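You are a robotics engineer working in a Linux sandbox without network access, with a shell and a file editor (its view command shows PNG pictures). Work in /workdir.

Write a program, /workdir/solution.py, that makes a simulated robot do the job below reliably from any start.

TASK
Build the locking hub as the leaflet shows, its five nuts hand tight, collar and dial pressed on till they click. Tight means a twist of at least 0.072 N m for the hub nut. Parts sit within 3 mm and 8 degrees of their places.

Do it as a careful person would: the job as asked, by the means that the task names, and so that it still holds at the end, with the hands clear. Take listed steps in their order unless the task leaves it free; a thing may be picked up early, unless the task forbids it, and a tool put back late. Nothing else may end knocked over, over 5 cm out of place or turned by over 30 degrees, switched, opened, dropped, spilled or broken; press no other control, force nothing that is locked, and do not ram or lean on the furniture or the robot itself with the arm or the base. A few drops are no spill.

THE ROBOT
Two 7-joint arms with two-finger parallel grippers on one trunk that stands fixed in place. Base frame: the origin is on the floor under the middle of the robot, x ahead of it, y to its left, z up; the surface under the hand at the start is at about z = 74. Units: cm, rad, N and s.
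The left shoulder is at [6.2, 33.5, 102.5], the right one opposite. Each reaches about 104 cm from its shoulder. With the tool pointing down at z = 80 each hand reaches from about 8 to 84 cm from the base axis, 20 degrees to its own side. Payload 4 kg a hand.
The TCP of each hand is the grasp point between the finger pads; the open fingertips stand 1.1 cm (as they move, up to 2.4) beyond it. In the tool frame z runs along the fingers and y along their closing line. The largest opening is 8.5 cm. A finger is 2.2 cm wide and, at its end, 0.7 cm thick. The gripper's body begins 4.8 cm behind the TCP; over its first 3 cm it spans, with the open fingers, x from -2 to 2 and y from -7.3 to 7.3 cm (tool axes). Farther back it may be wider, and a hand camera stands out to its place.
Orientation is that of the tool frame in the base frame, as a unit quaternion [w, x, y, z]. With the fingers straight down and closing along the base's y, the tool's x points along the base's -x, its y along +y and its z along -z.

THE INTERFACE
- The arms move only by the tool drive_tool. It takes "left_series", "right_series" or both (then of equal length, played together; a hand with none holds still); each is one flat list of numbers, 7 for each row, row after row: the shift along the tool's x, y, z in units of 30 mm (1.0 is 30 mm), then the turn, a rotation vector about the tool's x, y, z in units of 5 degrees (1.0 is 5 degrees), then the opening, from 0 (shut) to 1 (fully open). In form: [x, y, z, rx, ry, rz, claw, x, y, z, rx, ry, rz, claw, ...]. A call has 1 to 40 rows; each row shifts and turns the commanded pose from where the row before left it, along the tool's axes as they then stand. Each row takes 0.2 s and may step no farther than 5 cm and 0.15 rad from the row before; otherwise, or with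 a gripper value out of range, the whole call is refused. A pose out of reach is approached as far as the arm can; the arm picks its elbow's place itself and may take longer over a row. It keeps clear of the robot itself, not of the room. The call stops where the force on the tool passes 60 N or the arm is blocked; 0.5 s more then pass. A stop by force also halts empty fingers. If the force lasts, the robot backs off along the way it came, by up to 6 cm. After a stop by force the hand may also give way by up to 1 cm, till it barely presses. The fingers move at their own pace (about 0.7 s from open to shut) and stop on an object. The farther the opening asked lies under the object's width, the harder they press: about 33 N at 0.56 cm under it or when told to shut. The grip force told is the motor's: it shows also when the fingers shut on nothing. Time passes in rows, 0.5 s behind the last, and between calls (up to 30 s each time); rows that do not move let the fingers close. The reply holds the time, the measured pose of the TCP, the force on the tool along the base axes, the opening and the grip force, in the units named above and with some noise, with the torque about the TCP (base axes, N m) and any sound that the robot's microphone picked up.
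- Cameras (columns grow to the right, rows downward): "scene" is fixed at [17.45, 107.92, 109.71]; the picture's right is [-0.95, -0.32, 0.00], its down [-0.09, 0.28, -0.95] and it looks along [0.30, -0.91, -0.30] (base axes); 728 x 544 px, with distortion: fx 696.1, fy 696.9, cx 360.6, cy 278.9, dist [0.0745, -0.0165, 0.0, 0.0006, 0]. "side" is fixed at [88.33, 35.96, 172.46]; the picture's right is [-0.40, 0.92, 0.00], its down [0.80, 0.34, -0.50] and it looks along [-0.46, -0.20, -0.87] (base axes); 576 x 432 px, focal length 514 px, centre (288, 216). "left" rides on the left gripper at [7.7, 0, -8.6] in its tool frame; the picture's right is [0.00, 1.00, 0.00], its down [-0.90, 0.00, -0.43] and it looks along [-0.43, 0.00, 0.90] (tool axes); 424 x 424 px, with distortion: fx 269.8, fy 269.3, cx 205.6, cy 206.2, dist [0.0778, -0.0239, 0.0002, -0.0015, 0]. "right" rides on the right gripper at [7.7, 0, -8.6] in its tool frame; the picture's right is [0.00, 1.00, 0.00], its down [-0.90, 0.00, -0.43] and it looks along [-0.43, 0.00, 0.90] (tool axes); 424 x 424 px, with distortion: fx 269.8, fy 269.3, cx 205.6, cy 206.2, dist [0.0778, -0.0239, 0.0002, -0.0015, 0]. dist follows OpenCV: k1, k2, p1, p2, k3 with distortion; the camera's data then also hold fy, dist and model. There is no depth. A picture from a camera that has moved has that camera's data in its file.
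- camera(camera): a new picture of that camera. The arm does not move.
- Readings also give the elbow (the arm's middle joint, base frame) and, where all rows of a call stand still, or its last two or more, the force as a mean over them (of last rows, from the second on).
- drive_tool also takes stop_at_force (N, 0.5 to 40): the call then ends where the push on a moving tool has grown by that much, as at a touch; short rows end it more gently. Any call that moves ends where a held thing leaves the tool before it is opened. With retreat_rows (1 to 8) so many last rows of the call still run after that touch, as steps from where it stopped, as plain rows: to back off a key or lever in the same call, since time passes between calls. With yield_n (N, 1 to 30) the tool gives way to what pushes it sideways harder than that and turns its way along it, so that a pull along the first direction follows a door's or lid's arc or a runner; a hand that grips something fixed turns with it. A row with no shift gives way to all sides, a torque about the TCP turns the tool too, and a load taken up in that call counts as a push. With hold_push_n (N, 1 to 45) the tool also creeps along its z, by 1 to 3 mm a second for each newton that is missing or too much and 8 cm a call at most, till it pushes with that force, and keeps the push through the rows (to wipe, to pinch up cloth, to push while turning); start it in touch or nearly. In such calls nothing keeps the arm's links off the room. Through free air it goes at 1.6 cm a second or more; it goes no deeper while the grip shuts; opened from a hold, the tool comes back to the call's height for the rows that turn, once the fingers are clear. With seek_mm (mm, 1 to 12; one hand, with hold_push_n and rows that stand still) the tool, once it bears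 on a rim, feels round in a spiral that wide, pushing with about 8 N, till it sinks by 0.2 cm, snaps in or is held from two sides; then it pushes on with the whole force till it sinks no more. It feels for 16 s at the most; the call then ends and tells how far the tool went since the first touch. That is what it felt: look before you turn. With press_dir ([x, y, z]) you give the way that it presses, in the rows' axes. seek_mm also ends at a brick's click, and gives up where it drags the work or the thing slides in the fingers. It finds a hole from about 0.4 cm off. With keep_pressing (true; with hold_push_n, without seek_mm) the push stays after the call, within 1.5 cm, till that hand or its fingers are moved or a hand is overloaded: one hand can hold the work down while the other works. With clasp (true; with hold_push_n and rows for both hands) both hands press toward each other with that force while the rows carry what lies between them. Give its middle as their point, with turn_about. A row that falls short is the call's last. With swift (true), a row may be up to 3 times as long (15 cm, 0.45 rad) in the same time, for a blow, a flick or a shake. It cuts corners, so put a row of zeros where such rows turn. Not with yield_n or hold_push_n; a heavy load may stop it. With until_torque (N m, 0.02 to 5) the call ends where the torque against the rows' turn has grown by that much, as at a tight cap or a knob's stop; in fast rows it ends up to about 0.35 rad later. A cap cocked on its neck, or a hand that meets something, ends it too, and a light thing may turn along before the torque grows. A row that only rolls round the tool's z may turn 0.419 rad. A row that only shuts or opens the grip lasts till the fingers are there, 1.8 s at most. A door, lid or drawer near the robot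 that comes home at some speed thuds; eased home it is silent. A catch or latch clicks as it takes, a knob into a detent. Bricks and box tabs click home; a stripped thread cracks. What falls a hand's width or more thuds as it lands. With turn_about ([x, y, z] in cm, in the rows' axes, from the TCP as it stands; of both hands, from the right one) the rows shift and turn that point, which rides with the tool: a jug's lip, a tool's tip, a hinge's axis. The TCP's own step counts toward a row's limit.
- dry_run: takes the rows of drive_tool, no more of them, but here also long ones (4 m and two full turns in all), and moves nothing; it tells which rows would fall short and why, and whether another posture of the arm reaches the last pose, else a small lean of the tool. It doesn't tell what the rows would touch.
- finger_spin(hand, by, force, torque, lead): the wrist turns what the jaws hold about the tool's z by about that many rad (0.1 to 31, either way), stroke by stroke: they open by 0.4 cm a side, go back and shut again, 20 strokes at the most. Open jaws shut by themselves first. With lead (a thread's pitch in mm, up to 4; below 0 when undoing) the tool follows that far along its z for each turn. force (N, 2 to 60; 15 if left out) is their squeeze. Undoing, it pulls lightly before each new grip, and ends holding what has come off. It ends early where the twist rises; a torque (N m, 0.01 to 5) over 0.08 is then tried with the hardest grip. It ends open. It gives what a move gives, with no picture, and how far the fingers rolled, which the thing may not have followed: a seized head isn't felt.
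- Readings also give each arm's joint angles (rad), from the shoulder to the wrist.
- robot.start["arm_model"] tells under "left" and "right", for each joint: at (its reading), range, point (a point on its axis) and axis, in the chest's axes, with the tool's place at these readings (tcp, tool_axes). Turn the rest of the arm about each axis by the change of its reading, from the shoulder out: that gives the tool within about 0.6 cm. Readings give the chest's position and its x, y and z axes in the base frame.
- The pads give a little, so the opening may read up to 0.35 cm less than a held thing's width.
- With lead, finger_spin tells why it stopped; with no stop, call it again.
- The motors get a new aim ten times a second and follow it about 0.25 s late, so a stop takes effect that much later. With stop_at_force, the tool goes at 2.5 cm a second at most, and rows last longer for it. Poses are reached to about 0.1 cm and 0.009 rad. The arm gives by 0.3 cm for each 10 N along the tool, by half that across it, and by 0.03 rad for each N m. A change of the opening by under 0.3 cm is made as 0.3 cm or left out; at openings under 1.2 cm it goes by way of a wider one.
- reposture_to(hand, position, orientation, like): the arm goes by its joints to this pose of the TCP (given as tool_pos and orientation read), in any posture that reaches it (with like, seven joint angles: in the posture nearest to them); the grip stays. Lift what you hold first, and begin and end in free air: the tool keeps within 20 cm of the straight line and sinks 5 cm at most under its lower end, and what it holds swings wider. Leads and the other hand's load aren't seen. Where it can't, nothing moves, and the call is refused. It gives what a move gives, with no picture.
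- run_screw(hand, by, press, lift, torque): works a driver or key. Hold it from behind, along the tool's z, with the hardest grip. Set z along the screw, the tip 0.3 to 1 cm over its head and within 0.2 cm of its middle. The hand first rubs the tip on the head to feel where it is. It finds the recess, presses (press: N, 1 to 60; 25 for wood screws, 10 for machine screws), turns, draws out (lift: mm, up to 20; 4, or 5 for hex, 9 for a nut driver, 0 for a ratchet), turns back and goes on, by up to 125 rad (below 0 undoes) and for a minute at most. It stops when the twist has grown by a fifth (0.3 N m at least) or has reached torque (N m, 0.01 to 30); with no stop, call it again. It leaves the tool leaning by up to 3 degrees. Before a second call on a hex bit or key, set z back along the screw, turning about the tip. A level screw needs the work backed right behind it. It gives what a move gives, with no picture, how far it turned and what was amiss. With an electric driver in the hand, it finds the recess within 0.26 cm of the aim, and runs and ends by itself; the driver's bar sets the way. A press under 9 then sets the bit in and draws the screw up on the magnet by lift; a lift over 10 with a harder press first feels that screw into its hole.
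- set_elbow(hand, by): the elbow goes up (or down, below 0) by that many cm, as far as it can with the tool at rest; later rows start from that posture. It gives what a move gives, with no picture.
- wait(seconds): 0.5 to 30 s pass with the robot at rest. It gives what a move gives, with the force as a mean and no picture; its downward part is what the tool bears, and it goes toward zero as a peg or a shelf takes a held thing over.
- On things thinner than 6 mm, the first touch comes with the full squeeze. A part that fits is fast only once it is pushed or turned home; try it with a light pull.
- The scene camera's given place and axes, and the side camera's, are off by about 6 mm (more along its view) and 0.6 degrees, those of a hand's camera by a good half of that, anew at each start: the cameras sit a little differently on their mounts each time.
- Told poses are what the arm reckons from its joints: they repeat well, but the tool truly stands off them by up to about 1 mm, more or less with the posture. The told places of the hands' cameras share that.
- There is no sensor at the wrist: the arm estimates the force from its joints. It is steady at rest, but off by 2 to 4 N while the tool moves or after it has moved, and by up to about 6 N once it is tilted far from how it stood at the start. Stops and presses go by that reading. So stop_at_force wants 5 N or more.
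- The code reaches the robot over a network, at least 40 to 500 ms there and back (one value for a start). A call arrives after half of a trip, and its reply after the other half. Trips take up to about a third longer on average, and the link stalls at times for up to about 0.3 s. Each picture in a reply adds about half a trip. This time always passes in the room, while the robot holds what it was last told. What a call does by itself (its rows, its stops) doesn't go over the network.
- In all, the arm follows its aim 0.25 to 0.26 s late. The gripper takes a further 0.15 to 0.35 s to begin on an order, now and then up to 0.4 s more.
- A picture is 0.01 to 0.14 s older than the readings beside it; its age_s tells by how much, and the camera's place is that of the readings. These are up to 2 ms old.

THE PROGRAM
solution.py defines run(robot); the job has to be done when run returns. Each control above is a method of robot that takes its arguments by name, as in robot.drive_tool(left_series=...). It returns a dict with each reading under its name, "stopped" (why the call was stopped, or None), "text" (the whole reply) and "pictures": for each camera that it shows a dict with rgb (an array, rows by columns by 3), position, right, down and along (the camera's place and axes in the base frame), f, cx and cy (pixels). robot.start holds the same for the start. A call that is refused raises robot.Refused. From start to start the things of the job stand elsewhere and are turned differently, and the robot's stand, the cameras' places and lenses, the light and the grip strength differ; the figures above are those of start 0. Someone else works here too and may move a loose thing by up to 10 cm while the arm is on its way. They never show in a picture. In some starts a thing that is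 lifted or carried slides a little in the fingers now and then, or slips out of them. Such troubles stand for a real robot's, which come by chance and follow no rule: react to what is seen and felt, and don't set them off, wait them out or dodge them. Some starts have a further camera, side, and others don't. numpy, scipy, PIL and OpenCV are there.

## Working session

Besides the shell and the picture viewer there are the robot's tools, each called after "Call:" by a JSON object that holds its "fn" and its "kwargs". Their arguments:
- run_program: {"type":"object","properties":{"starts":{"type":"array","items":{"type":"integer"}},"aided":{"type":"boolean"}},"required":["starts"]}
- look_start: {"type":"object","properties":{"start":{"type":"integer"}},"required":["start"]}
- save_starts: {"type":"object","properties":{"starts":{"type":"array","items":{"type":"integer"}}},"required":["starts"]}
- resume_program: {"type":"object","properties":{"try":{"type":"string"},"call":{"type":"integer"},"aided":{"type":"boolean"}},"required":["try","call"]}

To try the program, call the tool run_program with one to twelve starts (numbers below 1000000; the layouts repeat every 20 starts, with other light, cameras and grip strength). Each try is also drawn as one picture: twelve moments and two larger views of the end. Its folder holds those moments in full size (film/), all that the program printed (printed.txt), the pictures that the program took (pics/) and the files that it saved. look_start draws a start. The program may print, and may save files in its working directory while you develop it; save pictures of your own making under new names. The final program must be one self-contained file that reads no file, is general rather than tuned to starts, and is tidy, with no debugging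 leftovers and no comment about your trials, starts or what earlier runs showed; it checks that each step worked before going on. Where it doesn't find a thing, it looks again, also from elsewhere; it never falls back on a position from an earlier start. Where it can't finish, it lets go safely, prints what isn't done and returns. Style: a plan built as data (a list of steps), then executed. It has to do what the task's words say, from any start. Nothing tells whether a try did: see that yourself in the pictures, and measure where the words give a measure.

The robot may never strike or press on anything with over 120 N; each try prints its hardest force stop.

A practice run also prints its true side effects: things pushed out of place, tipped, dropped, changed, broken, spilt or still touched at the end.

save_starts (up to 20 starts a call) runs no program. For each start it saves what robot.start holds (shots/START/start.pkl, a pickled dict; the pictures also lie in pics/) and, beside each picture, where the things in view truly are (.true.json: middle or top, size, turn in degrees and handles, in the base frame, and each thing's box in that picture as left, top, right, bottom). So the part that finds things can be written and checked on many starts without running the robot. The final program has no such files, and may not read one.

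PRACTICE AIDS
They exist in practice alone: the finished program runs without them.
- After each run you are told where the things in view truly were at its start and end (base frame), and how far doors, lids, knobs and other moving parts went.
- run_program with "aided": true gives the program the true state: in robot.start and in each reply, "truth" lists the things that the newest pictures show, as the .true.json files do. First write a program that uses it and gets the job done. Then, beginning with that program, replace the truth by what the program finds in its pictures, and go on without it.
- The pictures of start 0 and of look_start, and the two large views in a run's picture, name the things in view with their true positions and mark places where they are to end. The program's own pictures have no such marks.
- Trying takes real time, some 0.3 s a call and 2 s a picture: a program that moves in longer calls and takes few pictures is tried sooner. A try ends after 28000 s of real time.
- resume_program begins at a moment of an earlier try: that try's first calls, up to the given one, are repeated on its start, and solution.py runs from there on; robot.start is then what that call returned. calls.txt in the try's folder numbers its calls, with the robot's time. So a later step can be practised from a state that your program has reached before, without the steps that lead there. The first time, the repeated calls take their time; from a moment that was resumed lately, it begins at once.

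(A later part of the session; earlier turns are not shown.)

```bash
cd /workdir && cat src/50_job.py
```

```text
# ----------------------------------------------------------------------------- skills

class Job:
    def __init__(self, robot):
        self.bench, self.surveys, self.sounds = None, 0, []
        self.hands = [Hand(robot, name, self.sounds) for name in ("right", "left")]
        self.hand = self.hands[0]

    # ---- getting about

    def travel(self, hand, goal, hover=False):
        """Swings round the shoulder to a pose, as high as it takes to clear all that is known to be there;
        a load is carried no higher than that. With `hover` the hand does not come down at the end."""
        ends = np.array([hand.pose, goal])
        away = ends[:, :2] - hand.shoulder[:2]
        change = goal - hand.pose
        count = math.ceil(max(length(change[:3]) / 3.0, (length(change[3:5]) + abs(change[5])) / 0.12, 1)) + 1
        way = np.linspace(*ends, count)
        way[:, :2] = hand.shoulder[:2] + polar(np.linspace(*np.hypot(*away.T), count),
                                               np.linspace(*np.arctan2(away[:, 1], away[:, 0]), count))
        if hand.part:
            way[:-1, 2] = ends[:, 2].min()
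        if self.bench:
            tops = np.maximum(self.bench.heights(bool(hand.part)), TABLE + BODY.height) + 1.2
            outline = hand.outline()
            least = [pose[2] + (tops[tuple(cells(points).T)] - points[:, 2]).max()
                     for pose in way for points in [to_world(pose, outline)]]
            way[:, 2] = np.maximum(way[:, 2], maximum_filter1d(least, 3))
        if way[0, 2] > hand.pose[2] + 0.2:
            hand.move(way[0], step=1.5)
        hand.move(*way[1:], step=2.5 if hand.part else 4.0)
        if not hover and way[-1, 2] > goal[2] + 0.01 and hand.move(goal, touch=8):
            raise Trouble(f"the {hand.name} hand met something on its way down")

    def park(self, hand, far=False):
        place = np.array([34.0, 68.0 * hand.side] if far else [46.0, 54.0 * hand.side])
        if hand.side * (hand.pose[1] - place[1]) < -1.0 or hand.pose[2] < HIGH - 1.2:
            self.travel(hand, make_pose(place, HIGH, hand.easy_yaw(place, 1.6)))
            hand.straighten()

    def make_room(self, hand, place):
        """Parks the other hand, farther off if this one is to reach across."""
        self.hand, other = hand, self.hands[hand is self.hands[0]]
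        self.park(other, far=other.side * place[1] > 15.0)

    # ---- looking

    def survey(self):
        """Pictures of the whole table; each survey takes them from somewhat different places."""
        shift = polar(4.0 * bool(self.surveys), 2.4 * self.surveys)
        self.surveys += 1
        pictures = []
        for hand in self.hands:
            self.park(hand)
        for hand in self.hands:
            self.make_room(hand, (0.0, 0.0))
            hand.opening = FULL_GAP
            for x, y, roll in ((50, 38 * hand.side, 0.0), (66, 34 * hand.side, 0.0), (45 - 11 * hand.side, 0, 2.3)):
                place = shift + (x, y)
                self.travel(hand, make_pose(place, 106.0, hand.easy_yaw(place, roll)))
                pictures.append(hand.look())
        return pictures

    def calibrate(self, hand, hub):
        """Looks at the hub from all round: that tells both where it is and how the camera sits."""
        self.make_room(hand, hub)
        pictures, poses = [], []
        for roll, height, back in ((2.4, 26, 0), (2.4, 15.5, 0), (1.4, 16, 4), (0.4, 15.5, 0), (-0.7, 15.5, 0), (-0.7, 24, 0)):
            yaw = hand.easy_yaw(hub, roll)
            self.travel(hand, make_pose(hub[:2] - polar(back, yaw), TABLE + height, yaw))
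            hand.mount[:] = 0.0
            pictures.append(hand.look())
            poses.append(fit(pictures[-1:], HUB, scan(pictures[-1], HUB, hub, 1.3, 0.12)[0], [1, 1, 1, 0, 0, 0.1])[0])
        terms = np.vstack([np.c_[np.eye(3)[:, :2], -picture.told_axes] for picture in pictures])
        solved = np.linalg.lstsq(terms, (np.array(poses)[:, :3] - [0, 0, TABLE]).ravel(), rcond=None)[0]
        hand.mount[:3] = solved[2:]
        start = make_pose(solved[:2], TABLE, np.median(np.array(poses)[:, 5]))
        hand.hub, share = fit(pictures, HUB, start, [1, 1, 0, 0, 0, 0.1], [0.4] * 3 + [0.007] * 3)
        dbg("hub", hand.name, hand.hub, hand.mount, share)  #DEV
        if share < 0.5:
            raise Trouble(f"the {hand.name} camera's views of the hub do not agree")

    def inspect(self, hand, thing, span):
        """Measures an upright thing from close by. Returns how it lies against where it was thought to be."""
        before = thing.pose
        if not lean_of(before):
            pose, share = locate(thing.part, [hand.look().behind(self.bench.hub.solids, hand.hub)], before, span)
            dbg("seen", thing.part.name, pose, pose[:2] - before[:2], share)  #DEV
            if share < 0.42:
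                self.bench.doubts.append(before[:2])
                raise Trouble(f"the {thing.part.name} is not where it was seen")
            thing.pose = make_pose(pose[:2], before[2], pose[5])
            return compose(thing.pose, invert(before))
        return np.zeros(6)

    def see_held(self, hand):
        """Measures how the part lies in the fingers, also if it has slid in them."""
        part, picture = hand.part, hand.look()
        spread = [0.2, 0.1, 0.05, 0.005, 0.04, 0.1 * bool(part.period)]
        held, share = fit([picture.within(hand.pose)], part.solids, hand.held, spread)
        if share < 0.45:
            slides = itertools.product((0.0, -0.3, 0.3, -0.6, 0.6), (0.0, -0.3, -0.6), (0.0, -0.15, 0.15))
            held, share = max((fit([picture.within(hand.pose)], part.solids, hand.held + [x, 0, z, 0, lean, 0], spread)
                               for x, z, lean in slides), key=lambda each: each[1] - 0.1 * length(each[0] - hand.held))
        dbg("held", held, share, hand.gap)  #DEV
        if share < 0.35:
            raise Trouble(f"the {part.name} is not seen between the fingers")
        hand.held = held
        sunk = -held[2] - fingertip(part.width) - max(part.grip[3], 0.08)
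        if abs(held[0] - part.grip[0]) > (0.3 if part is NUT else 0.5) or sunk > 0.3 or lean_of(held) > 0.15:
            raise Trouble(f"the {part.name} has slid in the fingers")
        return picture.without(part.solids, compose(hand.pose, held))

    def see_seated(self, hand, step, slack):
        """Looks down on the hub, from a second side if need be, to see the part within `slack` of its seat."""
        part, hub = step.part, self.bench.hub
        hand.opening = FULL_GAP
        place = compose(hand.hub, step.site)[:2]
        for roll in (1.3, 0.0):
            self.travel(hand, make_pose(place, TABLE + 16.5, hand.easy_yaw(place, roll)))
            picture = hand.look()
            base, _ = fit([picture], hub.solids, hand.hub, [0.1, 0.1, 0.03, 0, 0, 0.005], reaches=(2.5, 1.5, 1.5))
            seat = compose(base, raised(step.site, part.heights[2]))
            pose, share = locate(part, [picture.behind(hub.solids, base)], seat, 0.0, (0.03, 0.03, 0.3, 0.02, 0.02))
            dbg("seated", part.name, pose - seat, share)  #DEV
            if share > (0.28 if part is GEAR else 0.45) and pose[2] < seat[2] + slack:
                return
        raise Trouble(f"the {part.name} is not seen on its seat")

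    def examine(self, step, place, span):
        """The step's part as close pictures from four sides show it, within `span` of a place and however
        it lies. What a wide search finds is looked at again."""
        part, pictures = step.part, []
        hand = min(self.hands, key=lambda hand: abs(length(place[:2] - hand.shoulder[:2]) - 44))
        self.make_room(hand, place)
        hand.opening = FULL_GAP
        for roll in np.array([2.1, 0.7, -0.7, -2.1]) + 0.2 * math.sin(self.surveys):
            yaw = hand.easy_yaw(place, roll)
            pose = make_pose(place[:2] - polar(0.3 * span, yaw), place[2] + max(7.0 + 0.8 * span, 2 * part.radius + 3), yaw)
            if hand.reaches(pose):
                self.travel(hand, pose, hover=True)
                pictures.append(hand.look())
        if not pictures:
            return Thing(part.solids, make_pose(place), part, 0.0)
        things = [Thing(self.bench.hub.solids, hand.hub), *self.bench.others]
        thing = search_lost(part, pictures, things, place, span, compose(hand.hub, raised(step.site, part.heights[2])))
        note_search(step, hand, pictures, things, place, span, thing.pose, thing.trust - 1)  #DEV
        return self.examine(step, part.middle(thing.pose), 2.0) if span > 8 and thing.trust > 1.25 else thing

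    def hunt(self, step, known):
        """Examines the new and the unexplained patches, then the things that a part may have fallen on.
        A doubtful find counts only if there is no better one."""
        bench, part, doubtful = self.bench, step.part, []
        known = [thing for thing in known if thing.part is part and thing.trust <= 1]
        new = [thing for thing in bench.others if thing.part is part and not thing.post
               and all(length(thing.pose[:2] - old.pose[:2]) > 0.7 for old in known)]
        bench.others = [thing for thing in bench.others if thing not in new]
        places = [(thing.pose[:3], 1.5 + part.radius) for thing in new]
        places += [(with_z(patch.mean(0), TABLE), min(np.ptp(patch, axis=0).max() / 2, 4.0) + 2.5)
                   for patch in bench.strays[:5] if len(patch) > 10 * part.radius]
        places += [(bench.hub.pose[:3] + [0, 0, 5.0], 13.0)]
        places += [(thing.pose[:3], 11.0 if thing is bench.rack else 4.0 + thing.part.radius) for thing in bench.others
                   if thing is bench.rack or thing.part in (BODY, COVER, RING, GEAR, DIAL)]
        for place, span in places:
            if bench.lacks(part):
                thing = self.examine(step, place, span)
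                (bench.others if thing.trust > 1.48 else doubtful).append(thing)
        if bench.lacks(part) and any(thing.trust > 1.32 for thing in doubtful):
            bench.others.append(max(doubtful, key=lambda thing: thing.trust))

    # ---- handling

    def reach_for(self, things):
        """Brings the open fingers round one of these things; tells for which grasp."""
        grasp = best_grasp(self.bench, things, self.hands, -1.5 if things and things[0].trust <= 1 else 0.1)
        hand, thing = grasp.hand, grasp.thing
        self.make_room(hand, thing.pose)
        hand.opening = grasp.opening
        self.travel(hand, grasp.approach(4.0), hover=True)
        self.inspect(hand, thing, 1.0)
        grasp = best_grasp(self.bench, [thing], [hand], 0.15)
        dbg("grasp", hand.name, grasp.pose, grasp.cost, grasp.held is None, grasp.width)  #DEV
        hand.opening = grasp.opening
        self.travel(hand, grasp.approach(2.0))
        hand.move(grasp.approach(0.4), touch=8)
        grasp.pose = compose(self.inspect(hand, thing, 0.16), grasp.pose)
        hand.move(grasp.pose, step=0.4, touch=8)
        if hand.pose[2] > grasp.pose[2] + 0.25:
            raise Trouble(f"the fingers met something beside the {thing.part.name}")
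        return grasp

    def pick(self, part):
        """Takes up a part of this kind; tells whether the grasp is a proper one."""
        grasp = self.reach_for(self.bench.loose(part))
        hand, proper = grasp.hand, grasp.held is not None
        hand.grip(0.0)
        hand.part, hand.width, hand.held = part, hand.gap, compose(invert(hand.pose), grasp.thing.pose)
        self.bench.take(grasp.thing)
        if not part.width - 0.45 < hand.gap < grasp.width + 0.35:
            hand.width = math.inf
            raise Trouble(f"the fingers shut to {hand.gap:.1f} cm, which does not fit the {part.name}")
        hand.move(raised(hand.pose, 1.5), step=0.5)
        if proper:
            hand.held = np.r_[hand.held[0], grasp.held[1], hand.held[2], grasp.held[3:]]
            self.see_held(hand)
        return proper

    def let_go(self, hand):
        """Opens the fingers a little and draws them straight up."""
        part, hand.part = hand.part, None
        hand.grip(max(hand.gap, part.width) + 0.7)
        hand.move(raised(hand.pose, part.height + 1.0))

    def set_down(self, hand):
        """Tells where."""
        pose = self.bench.landing(hand)
        place = hand.part.middle(compose(pose, hand.held))
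        dbg("landing", pose, compose(pose, hand.held))  #DEV
        self.travel(hand, raised(pose, 1.5))
        hand.move(raised(pose, -0.8), step=0.2, touch=7)
        self.let_go(hand)
        if lean_of(pose) > 0.6:
            hand.straighten()
        return place

    def fetch(self, step):
        """Ends with the part in a proper grasp; on the way it is moved to more room or stood up if need be."""
        for _ in range(5):
            if self.pick(step.part):
                return self.hand
            thing = self.examine(step, self.set_down(self.hand), 2.0 + 1.1 * step.part.radius)
            if thing.trust < 1.4:
                raise Trouble(f"the {step.part.name} is not where it was set down")
            self.bench.others.append(thing)
        raise Trouble(f"the {step.part.name} does not come to stand upright")

    def offer(self, hand, step, nudge=(0.0, 0.0)):
        """Holds the part just over its mate, in line with it. Returns the hand's pose that would seat it."""
        part = step.part
        entry, _, seat = part.heights
        site = step.site_near(hand.easy_yaw(hand.hub, 1.3) + hand.held[5] - hand.hub[5] + 0.6 * (part is NUT))

        def hand_pose(hub, height):
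            held = hand.held * [1, 1, 1, 0, 0, 1] if part is NUT else hand.held
            return compose(compose(hub, site + [*nudge, height, 0, 0, 0]), invert(held))

        self.make_room(hand, hand.hub)
        self.travel(hand, hand_pose(hand.hub, STUD_TOP + 2.0))
        self.see_held(hand)
        hand.move(hand_pose(hand.hub, entry + 1.2), touch=8)
        picture = self.see_held(hand)
        hub, share = fit([picture], self.bench.hub.solids, hand.hub, [0.1, 0.1, 0.1, 0, 0, 0.005], reaches=(2.5, 1.5, 1.5))
        dbg("hub now", hub - hand.hub, share)  #DEV
        hand.move(hand_pose(hub, entry + 0.6), step=0.3, touch=8)
        hand.move(hand_pose(hub, entry + 0.2), step=0.2, touch=8)
        dbg("miss", hand.pose - hand_pose(hub, entry + 0.2))  #DEV
        return hand_pose(hub, seat)

    def lower(self, hand, target):
        """Slides the part down over its mate, and feels for the way where it catches."""
        hand.move(target, step=0.2, touch=10)
        for _ in range(3):
            dbg("lowered", hand.pose - target)  #DEV
            if hand.pose[2] < target[2] + 0.3:
                return
            hand.stand(3, hold_push_n=8, seek_mm=3)
            hand.move(raised(hand.pose, target[2] - hand.pose[2]), step=0.2, touch=10)
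        raise Trouble(f"the {hand.part.name} does not slide down")

    def press_home(self, hand, step):
        """Presses on the part with both fingertips, harder and harder, till it clicks."""
        gap, height = step.part.pressed
        site = step.site_near(hand.easy_yaw(hand.hub, 1.3) - hand.hub[5])
        on_top = compose(hand.hub, raised(site, step.part.heights[2] + height + fingertip(gap)))
        self.make_room(hand, hand.hub)
        hand.opening = gap
        self.travel(hand, raised(on_top, 4.5))
        for force, pace in ((25, 0.2), (40, 0.2), (40, 0.5)):
            if "snap" in self.sounds:
                break
            hand.move(raised(on_top, 1.2), touch=8)
            hand.move(raised(on_top, 0.5), step=0.3, touch=8)
            hand.move(raised(on_top, -4.0), step=pace, touch=force)
            dbg("press", force, hand.pose - on_top, self.sounds[-1])  #DEV
            hand.move(raised(hand.pose, 1.8), step=0.5)
        hand.move(raised(hand.pose, 1.5))
        if "snap" not in self.sounds:
            raise Trouble("no click was heard")

    def start_nut(self, hand, step):
        """Turns the nut on the stud's tip, without letting go, till it holds against a light pull."""
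        entry, _, seat = NUT.heights
        for nudge in [(0.0, 0.0)] * 2 + list(polar(0.12, 2 * FIFTH * np.arange(5))):
            seated = self.offer(hand, step, nudge)
            hand.move(raised(seated, entry - seat - 1.2), step=0.08, touch=6)
            height = hand.pose[2] - seated[2]
            dbg("touch", hand.pose - seated)  #DEV
            if 0.4 < height < 1.2:
                nut = compose(raised(seated, height - 0.08), hand.held * [1, 1, 0, 0, 0, 0])
                hand.move(compose(spun(nut, -1.2), hand.held * [-1, -1, 0, 0, 0, 0]))
                hand.move(raised(hand.pose, 1.5), step=0.1, touch=7)
                dbg("pulled", hand.pose - nut)  #DEV
                if hand.pose[2] < nut[2] + 0.35:
                    hand.part = None
                    return
        raise Trouble("the nut does not take the thread")

    def tighten(self, hand):
        """Screws the nut down till a fresh grip, at the full twist, no longer turns it."""
        seated = TABLE + NUT.heights[2] + NUT.grip[3] + fingertip(NUT.width)
        for _ in range(7):
            tight = hand.spin(20, NUT_TORQUE) and float(hand.reply["fingers rolled"]) < 0.5
            dbg("spin", hand.pose - [0, 0, seated, 0, 0, 0], hand.reply["fingers rolled"], hand.reply["stopped"])  #DEV
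            if tight or hand.pose[2] < seated - 0.3 or hand.gap < 1.0:
                break
        hand.move(raised(hand.pose, 2.5))
        if not tight:
            raise Trouble("the nut did not come tight")

    def free_hands(self):
        for hand in self.hands:
            try:
                if hand.part and abs(hand.gap - hand.width) < 0.4:
                    self.set_down(hand)
            finally:
                if hand.part:
                    self.let_go(hand)
            hand.rise(TABLE + 18)
            hand.straighten()

    def recover(self, step):
        """Frees the hands, looks the table over afresh and hunts for the step's part if it has gone astray."""
        self.free_hands()
        if step.part:
            known = self.bench.others
            self.bench.update(self.survey())
            dbg("strays", *[(patch.mean(0).round(1), len(patch)) for patch in self.bench.strays])  #DEV
            self.hunt(step, known)


# ----------------------------------------------------------------------------- steps

def find_things(job, step):
    pictures = job.survey()
    hub = search_hub(pictures)
    if hub is None:
        raise Trouble("the hub is not in sight")
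    job.bench = Bench(hub)
    for hand in job.hands[::-1]:
        job.calibrate(hand, hub)
    job.bench.hub.pose = np.mean([hand.hub for hand in job.hands], 0)
    job.bench.update(pictures)
    dbg("things", *[(t.part.name[-6:] if t.part else "-", t.pose[[0, 1, 5]].round(1), round(float(t.trust), 2)) for t in job.bench.others])  #DEV
    dbg("strays", *[(patch.mean(0).round(1), len(patch)) for patch in job.bench.strays])  #DEV


def slide_on(job, step):
    """Slides a part over the shaft or the studs, sees that it has settled, and presses it home if it clicks on."""
    _, release, seat = step.part.heights
    there = job.bench.on_mate(step)
    if there:
        job.bench.take(there)
    else:
        hand = job.fetch(step)
        job.lower(hand, raised(job.offer(hand, step), release - seat))
        job.let_go(hand)
        job.see_seated(hand, step, 0.45)
    if step.part.pressed:
        job.press_home(job.hand, step)
    job.bench.build(step)


def screw_on(job, step):
    there = job.bench.on_mate(step)
    if there:
        job.reach_for([there])
        job.bench.take(there)
    else:
        job.start_nut(job.fetch(step), step)
    job.tighten(job.hand)
    job.see_seated(job.hand, step, 0.35)
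    job.bench.build(step)


@dataclass(frozen=True, eq=False)
class Step:
    title: str
    action: object
    part: Part = None
    site: np.ndarray = None     # in the hub's frame

    def site_near(self, yaw):
        """The site, turned as near to this yaw as the studs or the dial's bar allow."""
        period = math.pi if self.part is DIAL else FIFTH
        return spun(self.site, period * round((yaw - self.site[5]) / period))


ON_SHAFT, ON_STUD = make_pose((0.0, 0.0), 0.0), [make_pose(stud, 0.0) for stud in STUDS]
PLAN = [
    Step("find the hub and the parts", find_things),
    Step("thrust washer onto the shaft", slide_on, WASHER, ON_SHAFT),
    Step("drive gear onto the shaft", slide_on, GEAR, ON_SHAFT),
    Step("clutch ring onto the gear", slide_on, RING, ON_SHAFT),
    Step("retaining collar onto the shaft, till it clicks", slide_on, COLLAR, ON_SHAFT),
    Step("hub body over the studs", slide_on, BODY, ON_SHAFT),
    Step("hub cover over the studs", slide_on, COVER, ON_SHAFT),
    *[Step(f"spacer onto stud {k + 1}", slide_on, SPACER, ON_STUD[k]) for k in range(5)],
    *[Step(f"nut onto stud {k + 1}, hand tight", screw_on, NUT, ON_STUD[k]) for k in (0, 2, 4, 1, 3)],
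    Step("dial into the cover, till it clicks", slide_on, DIAL, spun(ON_SHAFT, math.pi / 2)),
]


def carry_out(job, step, refused):
    job.sounds.clear()
    for attempt in range(ATTEMPTS):
        try:
            if attempt:
                job.recover(step)
            stamp(job, step)  #DEV
            step.action(job, step)
            return True
        except (Trouble, refused) as trouble:
            print(f"{step.title}: {trouble}")
            stamp(job, step, trouble)  #DEV
    return False


def run(robot):
    job = Job(robot)
    left = list(PLAN)
    left = resume(job, left)  #DEV
    while left and carry_out(job, left[0], robot.Refused):
        left.pop(0)
    try:
        job.free_hands()
        for hand in job.hands:
            job.park(hand)
    except (Trouble, robot.Refused) as trouble:
        print(f"clear the hands: {trouble}")
    print("Not done: " + "; ".join(step.title for step in left) if left else "The hub is built.")
```

```bash
cd /workdir && cat src/30_vision.py src/35_search.py
```

```text
# ----------------------------------------------------------------------------- pictures

# log(green / red) and log(green / blue), less the mat's
COLOURS = {"mat": (0.0, 0.0), "grey": (-0.21, -0.12), "brass": (-0.40, 0.38), "wood": (-0.48, 0.2),
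           "copper": (-0.71, 0.36), "red": (-1.0, -0.08)}
NOT_MAT = tuple(COLOURS)[1:]


class Picture:
    """A hand camera's picture, taken with the TCP at `tool_place` and the fingers `gap` apart.
    `mount` is that hand's correction of the camera's nominal pose."""

    def __init__(self, shot, tool_place, gap, mount):
        self.rgb = np.asarray(shot["rgb"], np.float32)
        grey = self.rgb.mean(-1, keepdims=True)
        self.soft = cv2.GaussianBlur(grey + 2.5 * (self.rgb - grey), (0, 0), 0.7)  # hues count more than shadows
        told = np.stack([shot["right"], shot["down"], shot["along"]], 1)
        self.told_axes = Rotation.from_matrix(told).as_matrix()
        self.focal = np.array([shot["f"], shot.get("fy", shot["f"])], float)
        self.centre = np.array([shot["cx"], shot["cy"]], float)
        self.dist = np.array(shot.get("dist", np.zeros(5)), float)
        self.mount = mount
        self.tool_axes = self.told_axes @ CAMERA_AXES.T
        self.tool_place = np.array(tool_place, float)
        self.told_place = self.tool_place + self.tool_axes @ CAMERA_PLACE
        self.clear = np.full(self.rgb.shape[:2], 255, np.uint8)
        corners = np.array([list(itertools.product(*box)) for box in hand_boxes(gap)])
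        self.cover(corners @ self.tool_axes.T + self.tool_place, 5 if mount.any() else 35)
        self.past_hand, self.labels, self.screens = self.clear, {}, []

    def camera(self, mount=None):
        mount = self.mount if mount is None else mount
        return self.told_place + self.told_axes @ mount[:3], self.told_axes @ turn(mount[3:])

    def project(self, points, mount=None):
        place, axes = self.camera(mount)
        seen = (points - place) @ axes
        depth = np.maximum(seen[..., 2], 0.5)
        x, y = np.clip(seen[..., 0] / depth, -1.3, 1.3), np.clip(seen[..., 1] / depth, -1.3, 1.3)
        k1, k2, p1, p2, k3 = self.dist
        r2 = x * x + y * y
        radial = 1 + r2 * (k1 + r2 * (k2 + r2 * k3))
        u = x * radial + 2 * p1 * x * y + p2 * (r2 + 2 * x * x)
        v = y * radial + p1 * (r2 + 2 * y * y) + 2 * p2 * x * y
        return np.stack([u, v], -1) * self.focal + self.centre

    def cover(self, hulls, margin):
        """Takes the pixels that these convex bodies cover out of use."""
        mask = np.full(self.rgb.shape[:2], 255, np.uint8)
        for hull in hulls:
            cv2.fillConvexPoly(mask, cv2.convexHull(np.round(self.project(hull)).astype(np.int32)), 0)
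        self.clear = self.clear & cv2.erode(mask, np.ones((margin, margin), np.uint8))

    def without(self, solids, pose, margin=5):
        rest = copy.copy(self)
        rest.cover([to_world(pose, solid.hull()) for solid in solids], margin)
        return rest

    def behind(self, solids, pose):
        """The same picture, in which edges that these solids hide are not looked for."""
        rest = copy.copy(self)
        rest.screens = self.screens + [(solids, pose)]
        return rest

    def within(self, pose):
        """The same picture, for things whose poses are given within another pose."""
        rest = copy.copy(self)
        rest.told_place, rest.told_axes = to_local(pose, self.told_place), axes_of(pose).T @ self.told_axes
        rest.screens = [(solids, compose(invert(pose), frame)) for solids, frame in self.screens]
        return rest

    def tint(self, *kinds):
        """1 where a pixel's colour is of one of these kinds, else 0."""
        if not self.labels:
            level = np.log(cv2.GaussianBlur(self.rgb, (0, 0), 1.0) + 12)
            chroma = level[..., 1:2] - level[..., [0, 2]]
            some = chroma[self.past_hand > 0][::7]
            mat = np.median(some[some[:, 0] >= np.percentile(some[:, 0], 80)], 0)
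            for _ in range(3):
                mat = np.median(some[np.linalg.norm(some - mat, axis=1) < 0.1], 0)
            nearest = np.argmin([np.linalg.norm(chroma - mat - colour, axis=-1) for colour in COLOURS.values()], 0)
            self.labels.update({kind: nearest == k for k, kind in enumerate(COLOURS)})
        return np.any([self.labels[kind] for kind in kinds], 0).astype(np.float32)

    def sample(self, image, pixels, mode=cv2.INTER_LINEAR):
        flat = pixels.reshape(-1, 2).astype(np.float32)
        grid = np.pad(flat, ((0, 1024 - len(flat) % 1024), (0, 0))).reshape(-1, 1024, 2)
        values = cv2.remap(image, grid, None, mode).reshape(-1, *image.shape[2:])
        return values[:len(flat)].reshape(*pixels.shape[:-1], *image.shape[2:])

    def shows(self, pixels):
        inside = ((pixels > 4) & (pixels < np.array(self.rgb.shape[1::-1]) - 5)).all(-1)
        return inside & (self.sample(self.clear, pixels, cv2.INTER_NEAREST) > 0)

    def edges(self, solids, pose, pitch=2.0):
        """The model's edge points that are in view, with their pixels and normals in the picture."""
        eye = to_local(pose, self.camera()[0])
        points, along = edges_seen(solids, eye, pitch * length(eye) / self.focal[0])
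        places = to_world(pose, points)
        pixels = self.project(places)
        keep = self.shows(pixels)
        for screen, frame in self.screens:
            local, eye = to_local(frame, places), to_local(frame, self.camera()[0])
            for solid in screen:
                keep &= ~solid.hides(local, eye)
        points, pixels = points[keep], pixels[keep]
        run = self.project(to_world(pose, points + 0.01 * along[keep])) - pixels
        normals = run[:, ::-1] * [1, -1] / (np.hypot(*run.T)[:, None] + 1e-9)
        return points, pixels, normals

    def contrast(self, pixels, normals):
        """Colour change across an edge, per pixel and relative to the brightness there."""
        one, other = (self.sample(self.soft, pixels + side * 0.6 * normals) for side in (-1, 1))
        return np.linalg.norm(one - other, axis=-1) / (1.2 * ((one + other).mean(-1) / 2 + 40))

    def match(self, solids, pose, reach):
        """For each model edge point, the picture's edge within `reach` pixels, and its weight."""
        points, pixels, normals = self.edges(solids, pose)
        steps = np.arange(-reach - 0.5, reach + 0.51, 0.5)
        profile = self.contrast(pixels[:, None] + steps[:, None] * normals[:, None], normals[:, None])
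        before, middle, after = profile[:, :-2], profile[:, 1:-1], profile[:, 2:]
        peaks = (middle >= before) & (middle > after)
        merit = peaks * np.sqrt(middle) * np.exp(-0.7 * (steps[1:-1] / reach) ** 2)
        best = np.arange(len(points)), merit.argmax(1)
        bend = np.minimum((before - 2 * middle + after)[best], -1e-6)
        offset = steps[1:-1][best[1]] + np.clip(0.25 * (before - after)[best] / bend, -0.3, 0.3)
        weight = peaks[best] * np.clip((middle[best] - 0.03) / 0.12, 0, 1)
        return points, pixels + offset[:, None] * normals, normals, weight


def scan(picture, solids, pose, span, step, yaws=(0.0,), count=1):
    """The `count` distinct shifts and turns of a pose that lay the model's edges best on the picture's."""
    shifts = with_z(square(span, step).reshape(-1, 2), 0.0)
    scores = np.zeros((len(yaws), len(shifts)))
    for k, yaw in enumerate(yaws):
        turned = spun(pose, yaw)
        points, _, normals = picture.edges(solids, turned, pitch=4.0)
        if len(points) >= 8:
            contrast = picture.contrast(picture.project(to_world(turned, points) + shifts[:, None]), normals)
            scores[k] = (contrast / (contrast + 0.12)).mean(1)
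    found = []
    for _ in range(count):
        k, best = np.unravel_index(scores.argmax(), scores.shape)
        found.append(spun(pose, yaws[k]) + np.r_[shifts[best], 0, 0, 0])
        scores[:, np.linalg.norm(shifts - shifts[best], axis=1) < 3 * step] = -1.0
    return found


def fit(pictures, solids, pose, spread, mount_spread=None, reaches=(4.0, 2.5, 1.5, 1.5)):
    """Fits a pose to the edges in the pictures. `spread` tells how far each of its six numbers may
    be off (0: fixed). With `mount_spread` the camera's mount is fitted too, in place.
    Returns the pose and the share of the model's edges that were found where they belong."""
    mount = pictures[0].mount
    spread = np.r_[spread, np.zeros(6) if mount_spread is None else mount_spread]
    free = np.flatnonzero(spread)
    prior = np.r_[pose, np.zeros(6)]
    state = np.r_[pose, mount]
    share = 0.0
    for reach in reaches:
        matches = [picture.match(solids, state[:6], reach) for picture in pictures]
        weight = np.concatenate([match[3] for match in matches])
        if len(weight) < 12:
            return state[:6], 0.0

        def misses(x):
            return np.concatenate([((picture.project(to_world(x[:6], points), x[6:]) - found) * normals).sum(1)
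                                   for picture, (points, found, normals, _) in zip(pictures, matches)])

        miss = misses(state)
        slopes = np.stack([(misses(state + 1e-4 * np.eye(12)[k]) - miss) / 1e-4 for k in free], 1)
        change = np.zeros(len(free))
        for _ in range(6):
            robust = 0.3 * weight / (1 + ((miss + slopes @ change) / (0.3 * reach)) ** 2)
            normal = slopes.T @ (slopes * robust[:, None]) + np.diag(spread[free] ** -2.0)
            change = -np.linalg.solve(normal, slopes.T @ (robust * miss) + (state - prior)[free] / spread[free] ** 2)
        state[free] += change
        if mount_spread is not None:
            mount[:] = state[6:]
        share = float(np.mean(np.minimum(3 * weight, 1) * (np.abs(miss + slopes @ change) < 0.9)))
    return state[:6], share


# ----------------------------------------------------------------------------- finding things

CELL = 0.25
GRID = np.stack(np.meshgrid(np.arange(12.0, 92.0, CELL), np.arange(-68.0, 68.0, CELL), indexing="ij"), -1)


def cells(points):
    """The row and column of each point in a top view."""
    return np.clip(np.round((points[:, :2] - GRID[0, 0]) / CELL).astype(int), 0, np.array(GRID.shape[:2]) - 1)


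def masked(pictures, things):
    for thing in things:
        pictures = [picture.without(thing.solids, thing.pose) for picture in pictures]
    return pictures


def top_view(pictures, z, colours):
    """The share of the pictures that show these colours on a level plane z over the table, nearer
    ones counting more; NaN where none shows the plane."""
    plane = with_z(GRID, TABLE + z).astype(np.float32)
    total, count = np.zeros((2, *GRID.shape[:2]), np.float32)
    for picture in pictures:
        pixels = picture.project(plane)
        weight = picture.shows(pixels) * (np.square(plane - picture.camera()[0]).sum(-1) / 1e3) ** -2
        total += weight * picture.sample(picture.tint(*colours), pixels)
        count += weight
    return np.where(count > 0, total / np.maximum(count, 1e-9), np.nan)


def patches(mask):
    """The connected patches of a top view, as arrays of points, the largest first."""
    count, labels = cv2.connectedComponents(mask.astype(np.uint8))
    return sorted((GRID[labels == k].astype(np.float32) for k in range(1, count)), key=len, reverse=True)


def ring_mean(view, inner, outer, least=0.6):
    """For each cell, the view's mean between two radii around it; NaN where too little is seen."""
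    radius = np.linalg.norm(square(outer, CELL), axis=-1)
    kernel = ((radius >= inner) & (radius <= outer)).astype(np.float32)
    total, seen = (cv2.filter2D(image, -1, kernel / kernel.sum(), borderType=cv2.BORDER_CONSTANT)
                   for image in (np.nan_to_num(view), np.isfinite(view).astype(np.float32)))
    return np.where(seen > least, total / np.maximum(seen, least), np.nan)


def peaks(score, least, apart, most):
    score = np.nan_to_num(score, nan=-1.0)
    for _ in range(most):
        best = np.unravel_index(score.argmax(), score.shape)
        if score[best] < least:
            return
        yield GRID[best], score[best]
        score[np.linalg.norm(GRID - GRID[best], axis=-1) < apart] = -1.0


def best_views(pictures, solids, pose, count):
    """The pictures that show most of a model's edges."""
    ranked = sorted(((len(picture.edges(solids, pose, 4.0)[0]), k) for k, picture in enumerate(pictures)), reverse=True)
    return [pictures[k] for points, k in ranked[:count] if points >= max(8, ranked[0][0] / 2)]


def search_hub(pictures):
    view = top_view(pictures, 1.0, NOT_MAT)
    score = ring_mean(view, 0.0, 8.0) - 0.5 * ring_mean(view, 11.0, 13.5)
    found = []
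    for xy, _ in peaks(score, 0.6, 6.0, 6):
        pose = make_pose(xy)
        picture = best_views(pictures, HUB, pose, 1)[0]
        pose, = scan(picture, [solid for solid in HUB[1:] if not solid.at.any()], pose, 4.0, 0.25)
        pose, = scan(picture, HUB, pose, 0.5, 0.25, np.arange(-math.pi, math.pi, 0.05))
        found.append(fit([picture], HUB, pose, [1, 1, 0.5, 0, 0, 0.1]))
    pose, share = max(found, key=lambda each: each[1], default=(None, 0.0))
    return make_pose(pose[:2], TABLE, pose[5]) if share > 0.5 else None


def search_leaflet(pictures, hub):
    """The stand's bottom edge is the longest side of the largest patch behind the hub that faces the robot."""
    behind = (GRID[..., 0] > hub[0] + 5) & (np.abs(GRID[..., 1] - hub[1]) < 42)
    covered = behind & (top_view(pictures, 0.0, NOT_MAT) > 0.6)
    covered = cv2.morphologyEx(covered.astype(np.uint8), cv2.MORPH_OPEN, np.ones((13, 13), np.uint8))
    for patch in patches(covered)[:1]:
        corners = cv2.approxPolyDP(cv2.convexHull(patch), 0.8, True)[:, 0]
        sides = [(b[1] - a[1], a, b) for b, a in zip(corners, np.roll(corners, -1, 0))]
        _, a, b = max(sides, key=lambda side: side[0] - 0.5 * (side[1][0] + side[2][0]))
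        if length(b - a) > 20:
            pose = make_pose((a + b) / 2, TABLE, math.atan2(a[0] - b[0], b[1] - a[1]))
            local = to_local(pose, with_z(patch, TABLE))
            edge = local[local[:, 0] < 2.0, 1]
            return Thing(leaflet_stand(np.ptp(edge) / 2 + 1.0), compose(pose, make_pose((0.0, (edge.min() + edge.max()) / 2), 0.0)))
    return None


def locate(part, pictures, guess, span, spread=(0.5, 0.5, 0.08, 0.0, 0.0)):
    """The pose of a part within `span` of a guess, and the share of its edges that bear it out."""
    fits = [(guess, 0.0)]
    yaws = np.arange(-part.period / 2, part.period / 2 + 0.01, 0.08)
    for picture in best_views(pictures, part.solids, guess, 2):
        starts = scan(picture, part.solids, guess, span, 0.08, yaws, 3) + scan(picture, part.solids, guess, 0, 1, yaws)
        fits += [fit([picture], part.solids, start, [*spread, 0.2 * bool(part.period)], reaches=(2.5, 1.5, 1.5))
                 for start in starts]
    return max(fits, key=lambda each: each[1])


def search_rack(pictures, posts, last):
    """The wooden rack and the parts on these of its posts. It is turned much as it was when `last` seen,
    or else the way in which the parts are seen best."""
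    for patch in patches(top_view(pictures, 1.6, ("wood", "brass", "copper")) > 0.5):
        middle, sides, angle = cv2.minAreaRect(patch)
        if 15 < max(sides) < 22 and 10 < min(sides) < 16:
            pose = make_pose(middle, TABLE, math.radians(angle) + (sides[0] < sides[1]) * math.pi / 2)
            picture = best_views(pictures, RACK, pose, 1)[0]
            pose, = scan(picture, RACK[:1], pose, 0.8, 0.16, np.arange(-0.06, 0.07, 0.03))
            pose, _ = fit([picture], RACK[:1], pose, [1, 1, 0, 0, 0, 0.1])
            ways = []
            for rack in (pose, spun(pose, math.pi)):
                if last is None or abs(wrap(rack[5] - last.pose[5])) <= math.pi / 2:
                    ways.append([Thing(RACK, rack)])
                    for post, part in posts.items():
                        at, share = locate(part, pictures, compose(rack, make_pose(post, RACK_TOP)), 0.32)
                        ways[-1].append(Thing(part.solids, at, part, (1 + share) / 2, post))
            dbg('rack', *[np.array([thing.trust for thing in way]) for way in ways])  #DEV
            return [thing for thing in max(ways, key=lambda way: sum(thing.trust for thing in way)) if thing.trust > 0.68]
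    return []


def search_part(part, pictures, most, mat):
    """Up to `most` parts of one kind that stand on the mat, of which `mat` is the outline in a top view."""
    inner, outer, z = part.face
    view = top_view(pictures, z, part.colours)
    score = ring_mean(view, inner, outer) - ring_mean(view, outer + 0.4, outer + 1.0, 0.3)
    if inner:
        score -= 0.5 * np.nan_to_num(ring_mean(view, 0.0, inner - 0.5))
    found = []
    for xy, likeness in peaks(score * mat, 0.3, outer + 0.8, most + 3):
        pose, share = locate(part, pictures, make_pose(xy), 0.4 + 0.15 * outer)
        dbg("?", part.name, xy, likeness, pose, share)  #DEV
        if share > 0.45:
            found.append(Thing(part.solids, pose, part, (2 * likeness + share) / 3))
    return sorted(found, key=lambda thing: -thing.trust)[:most]
```

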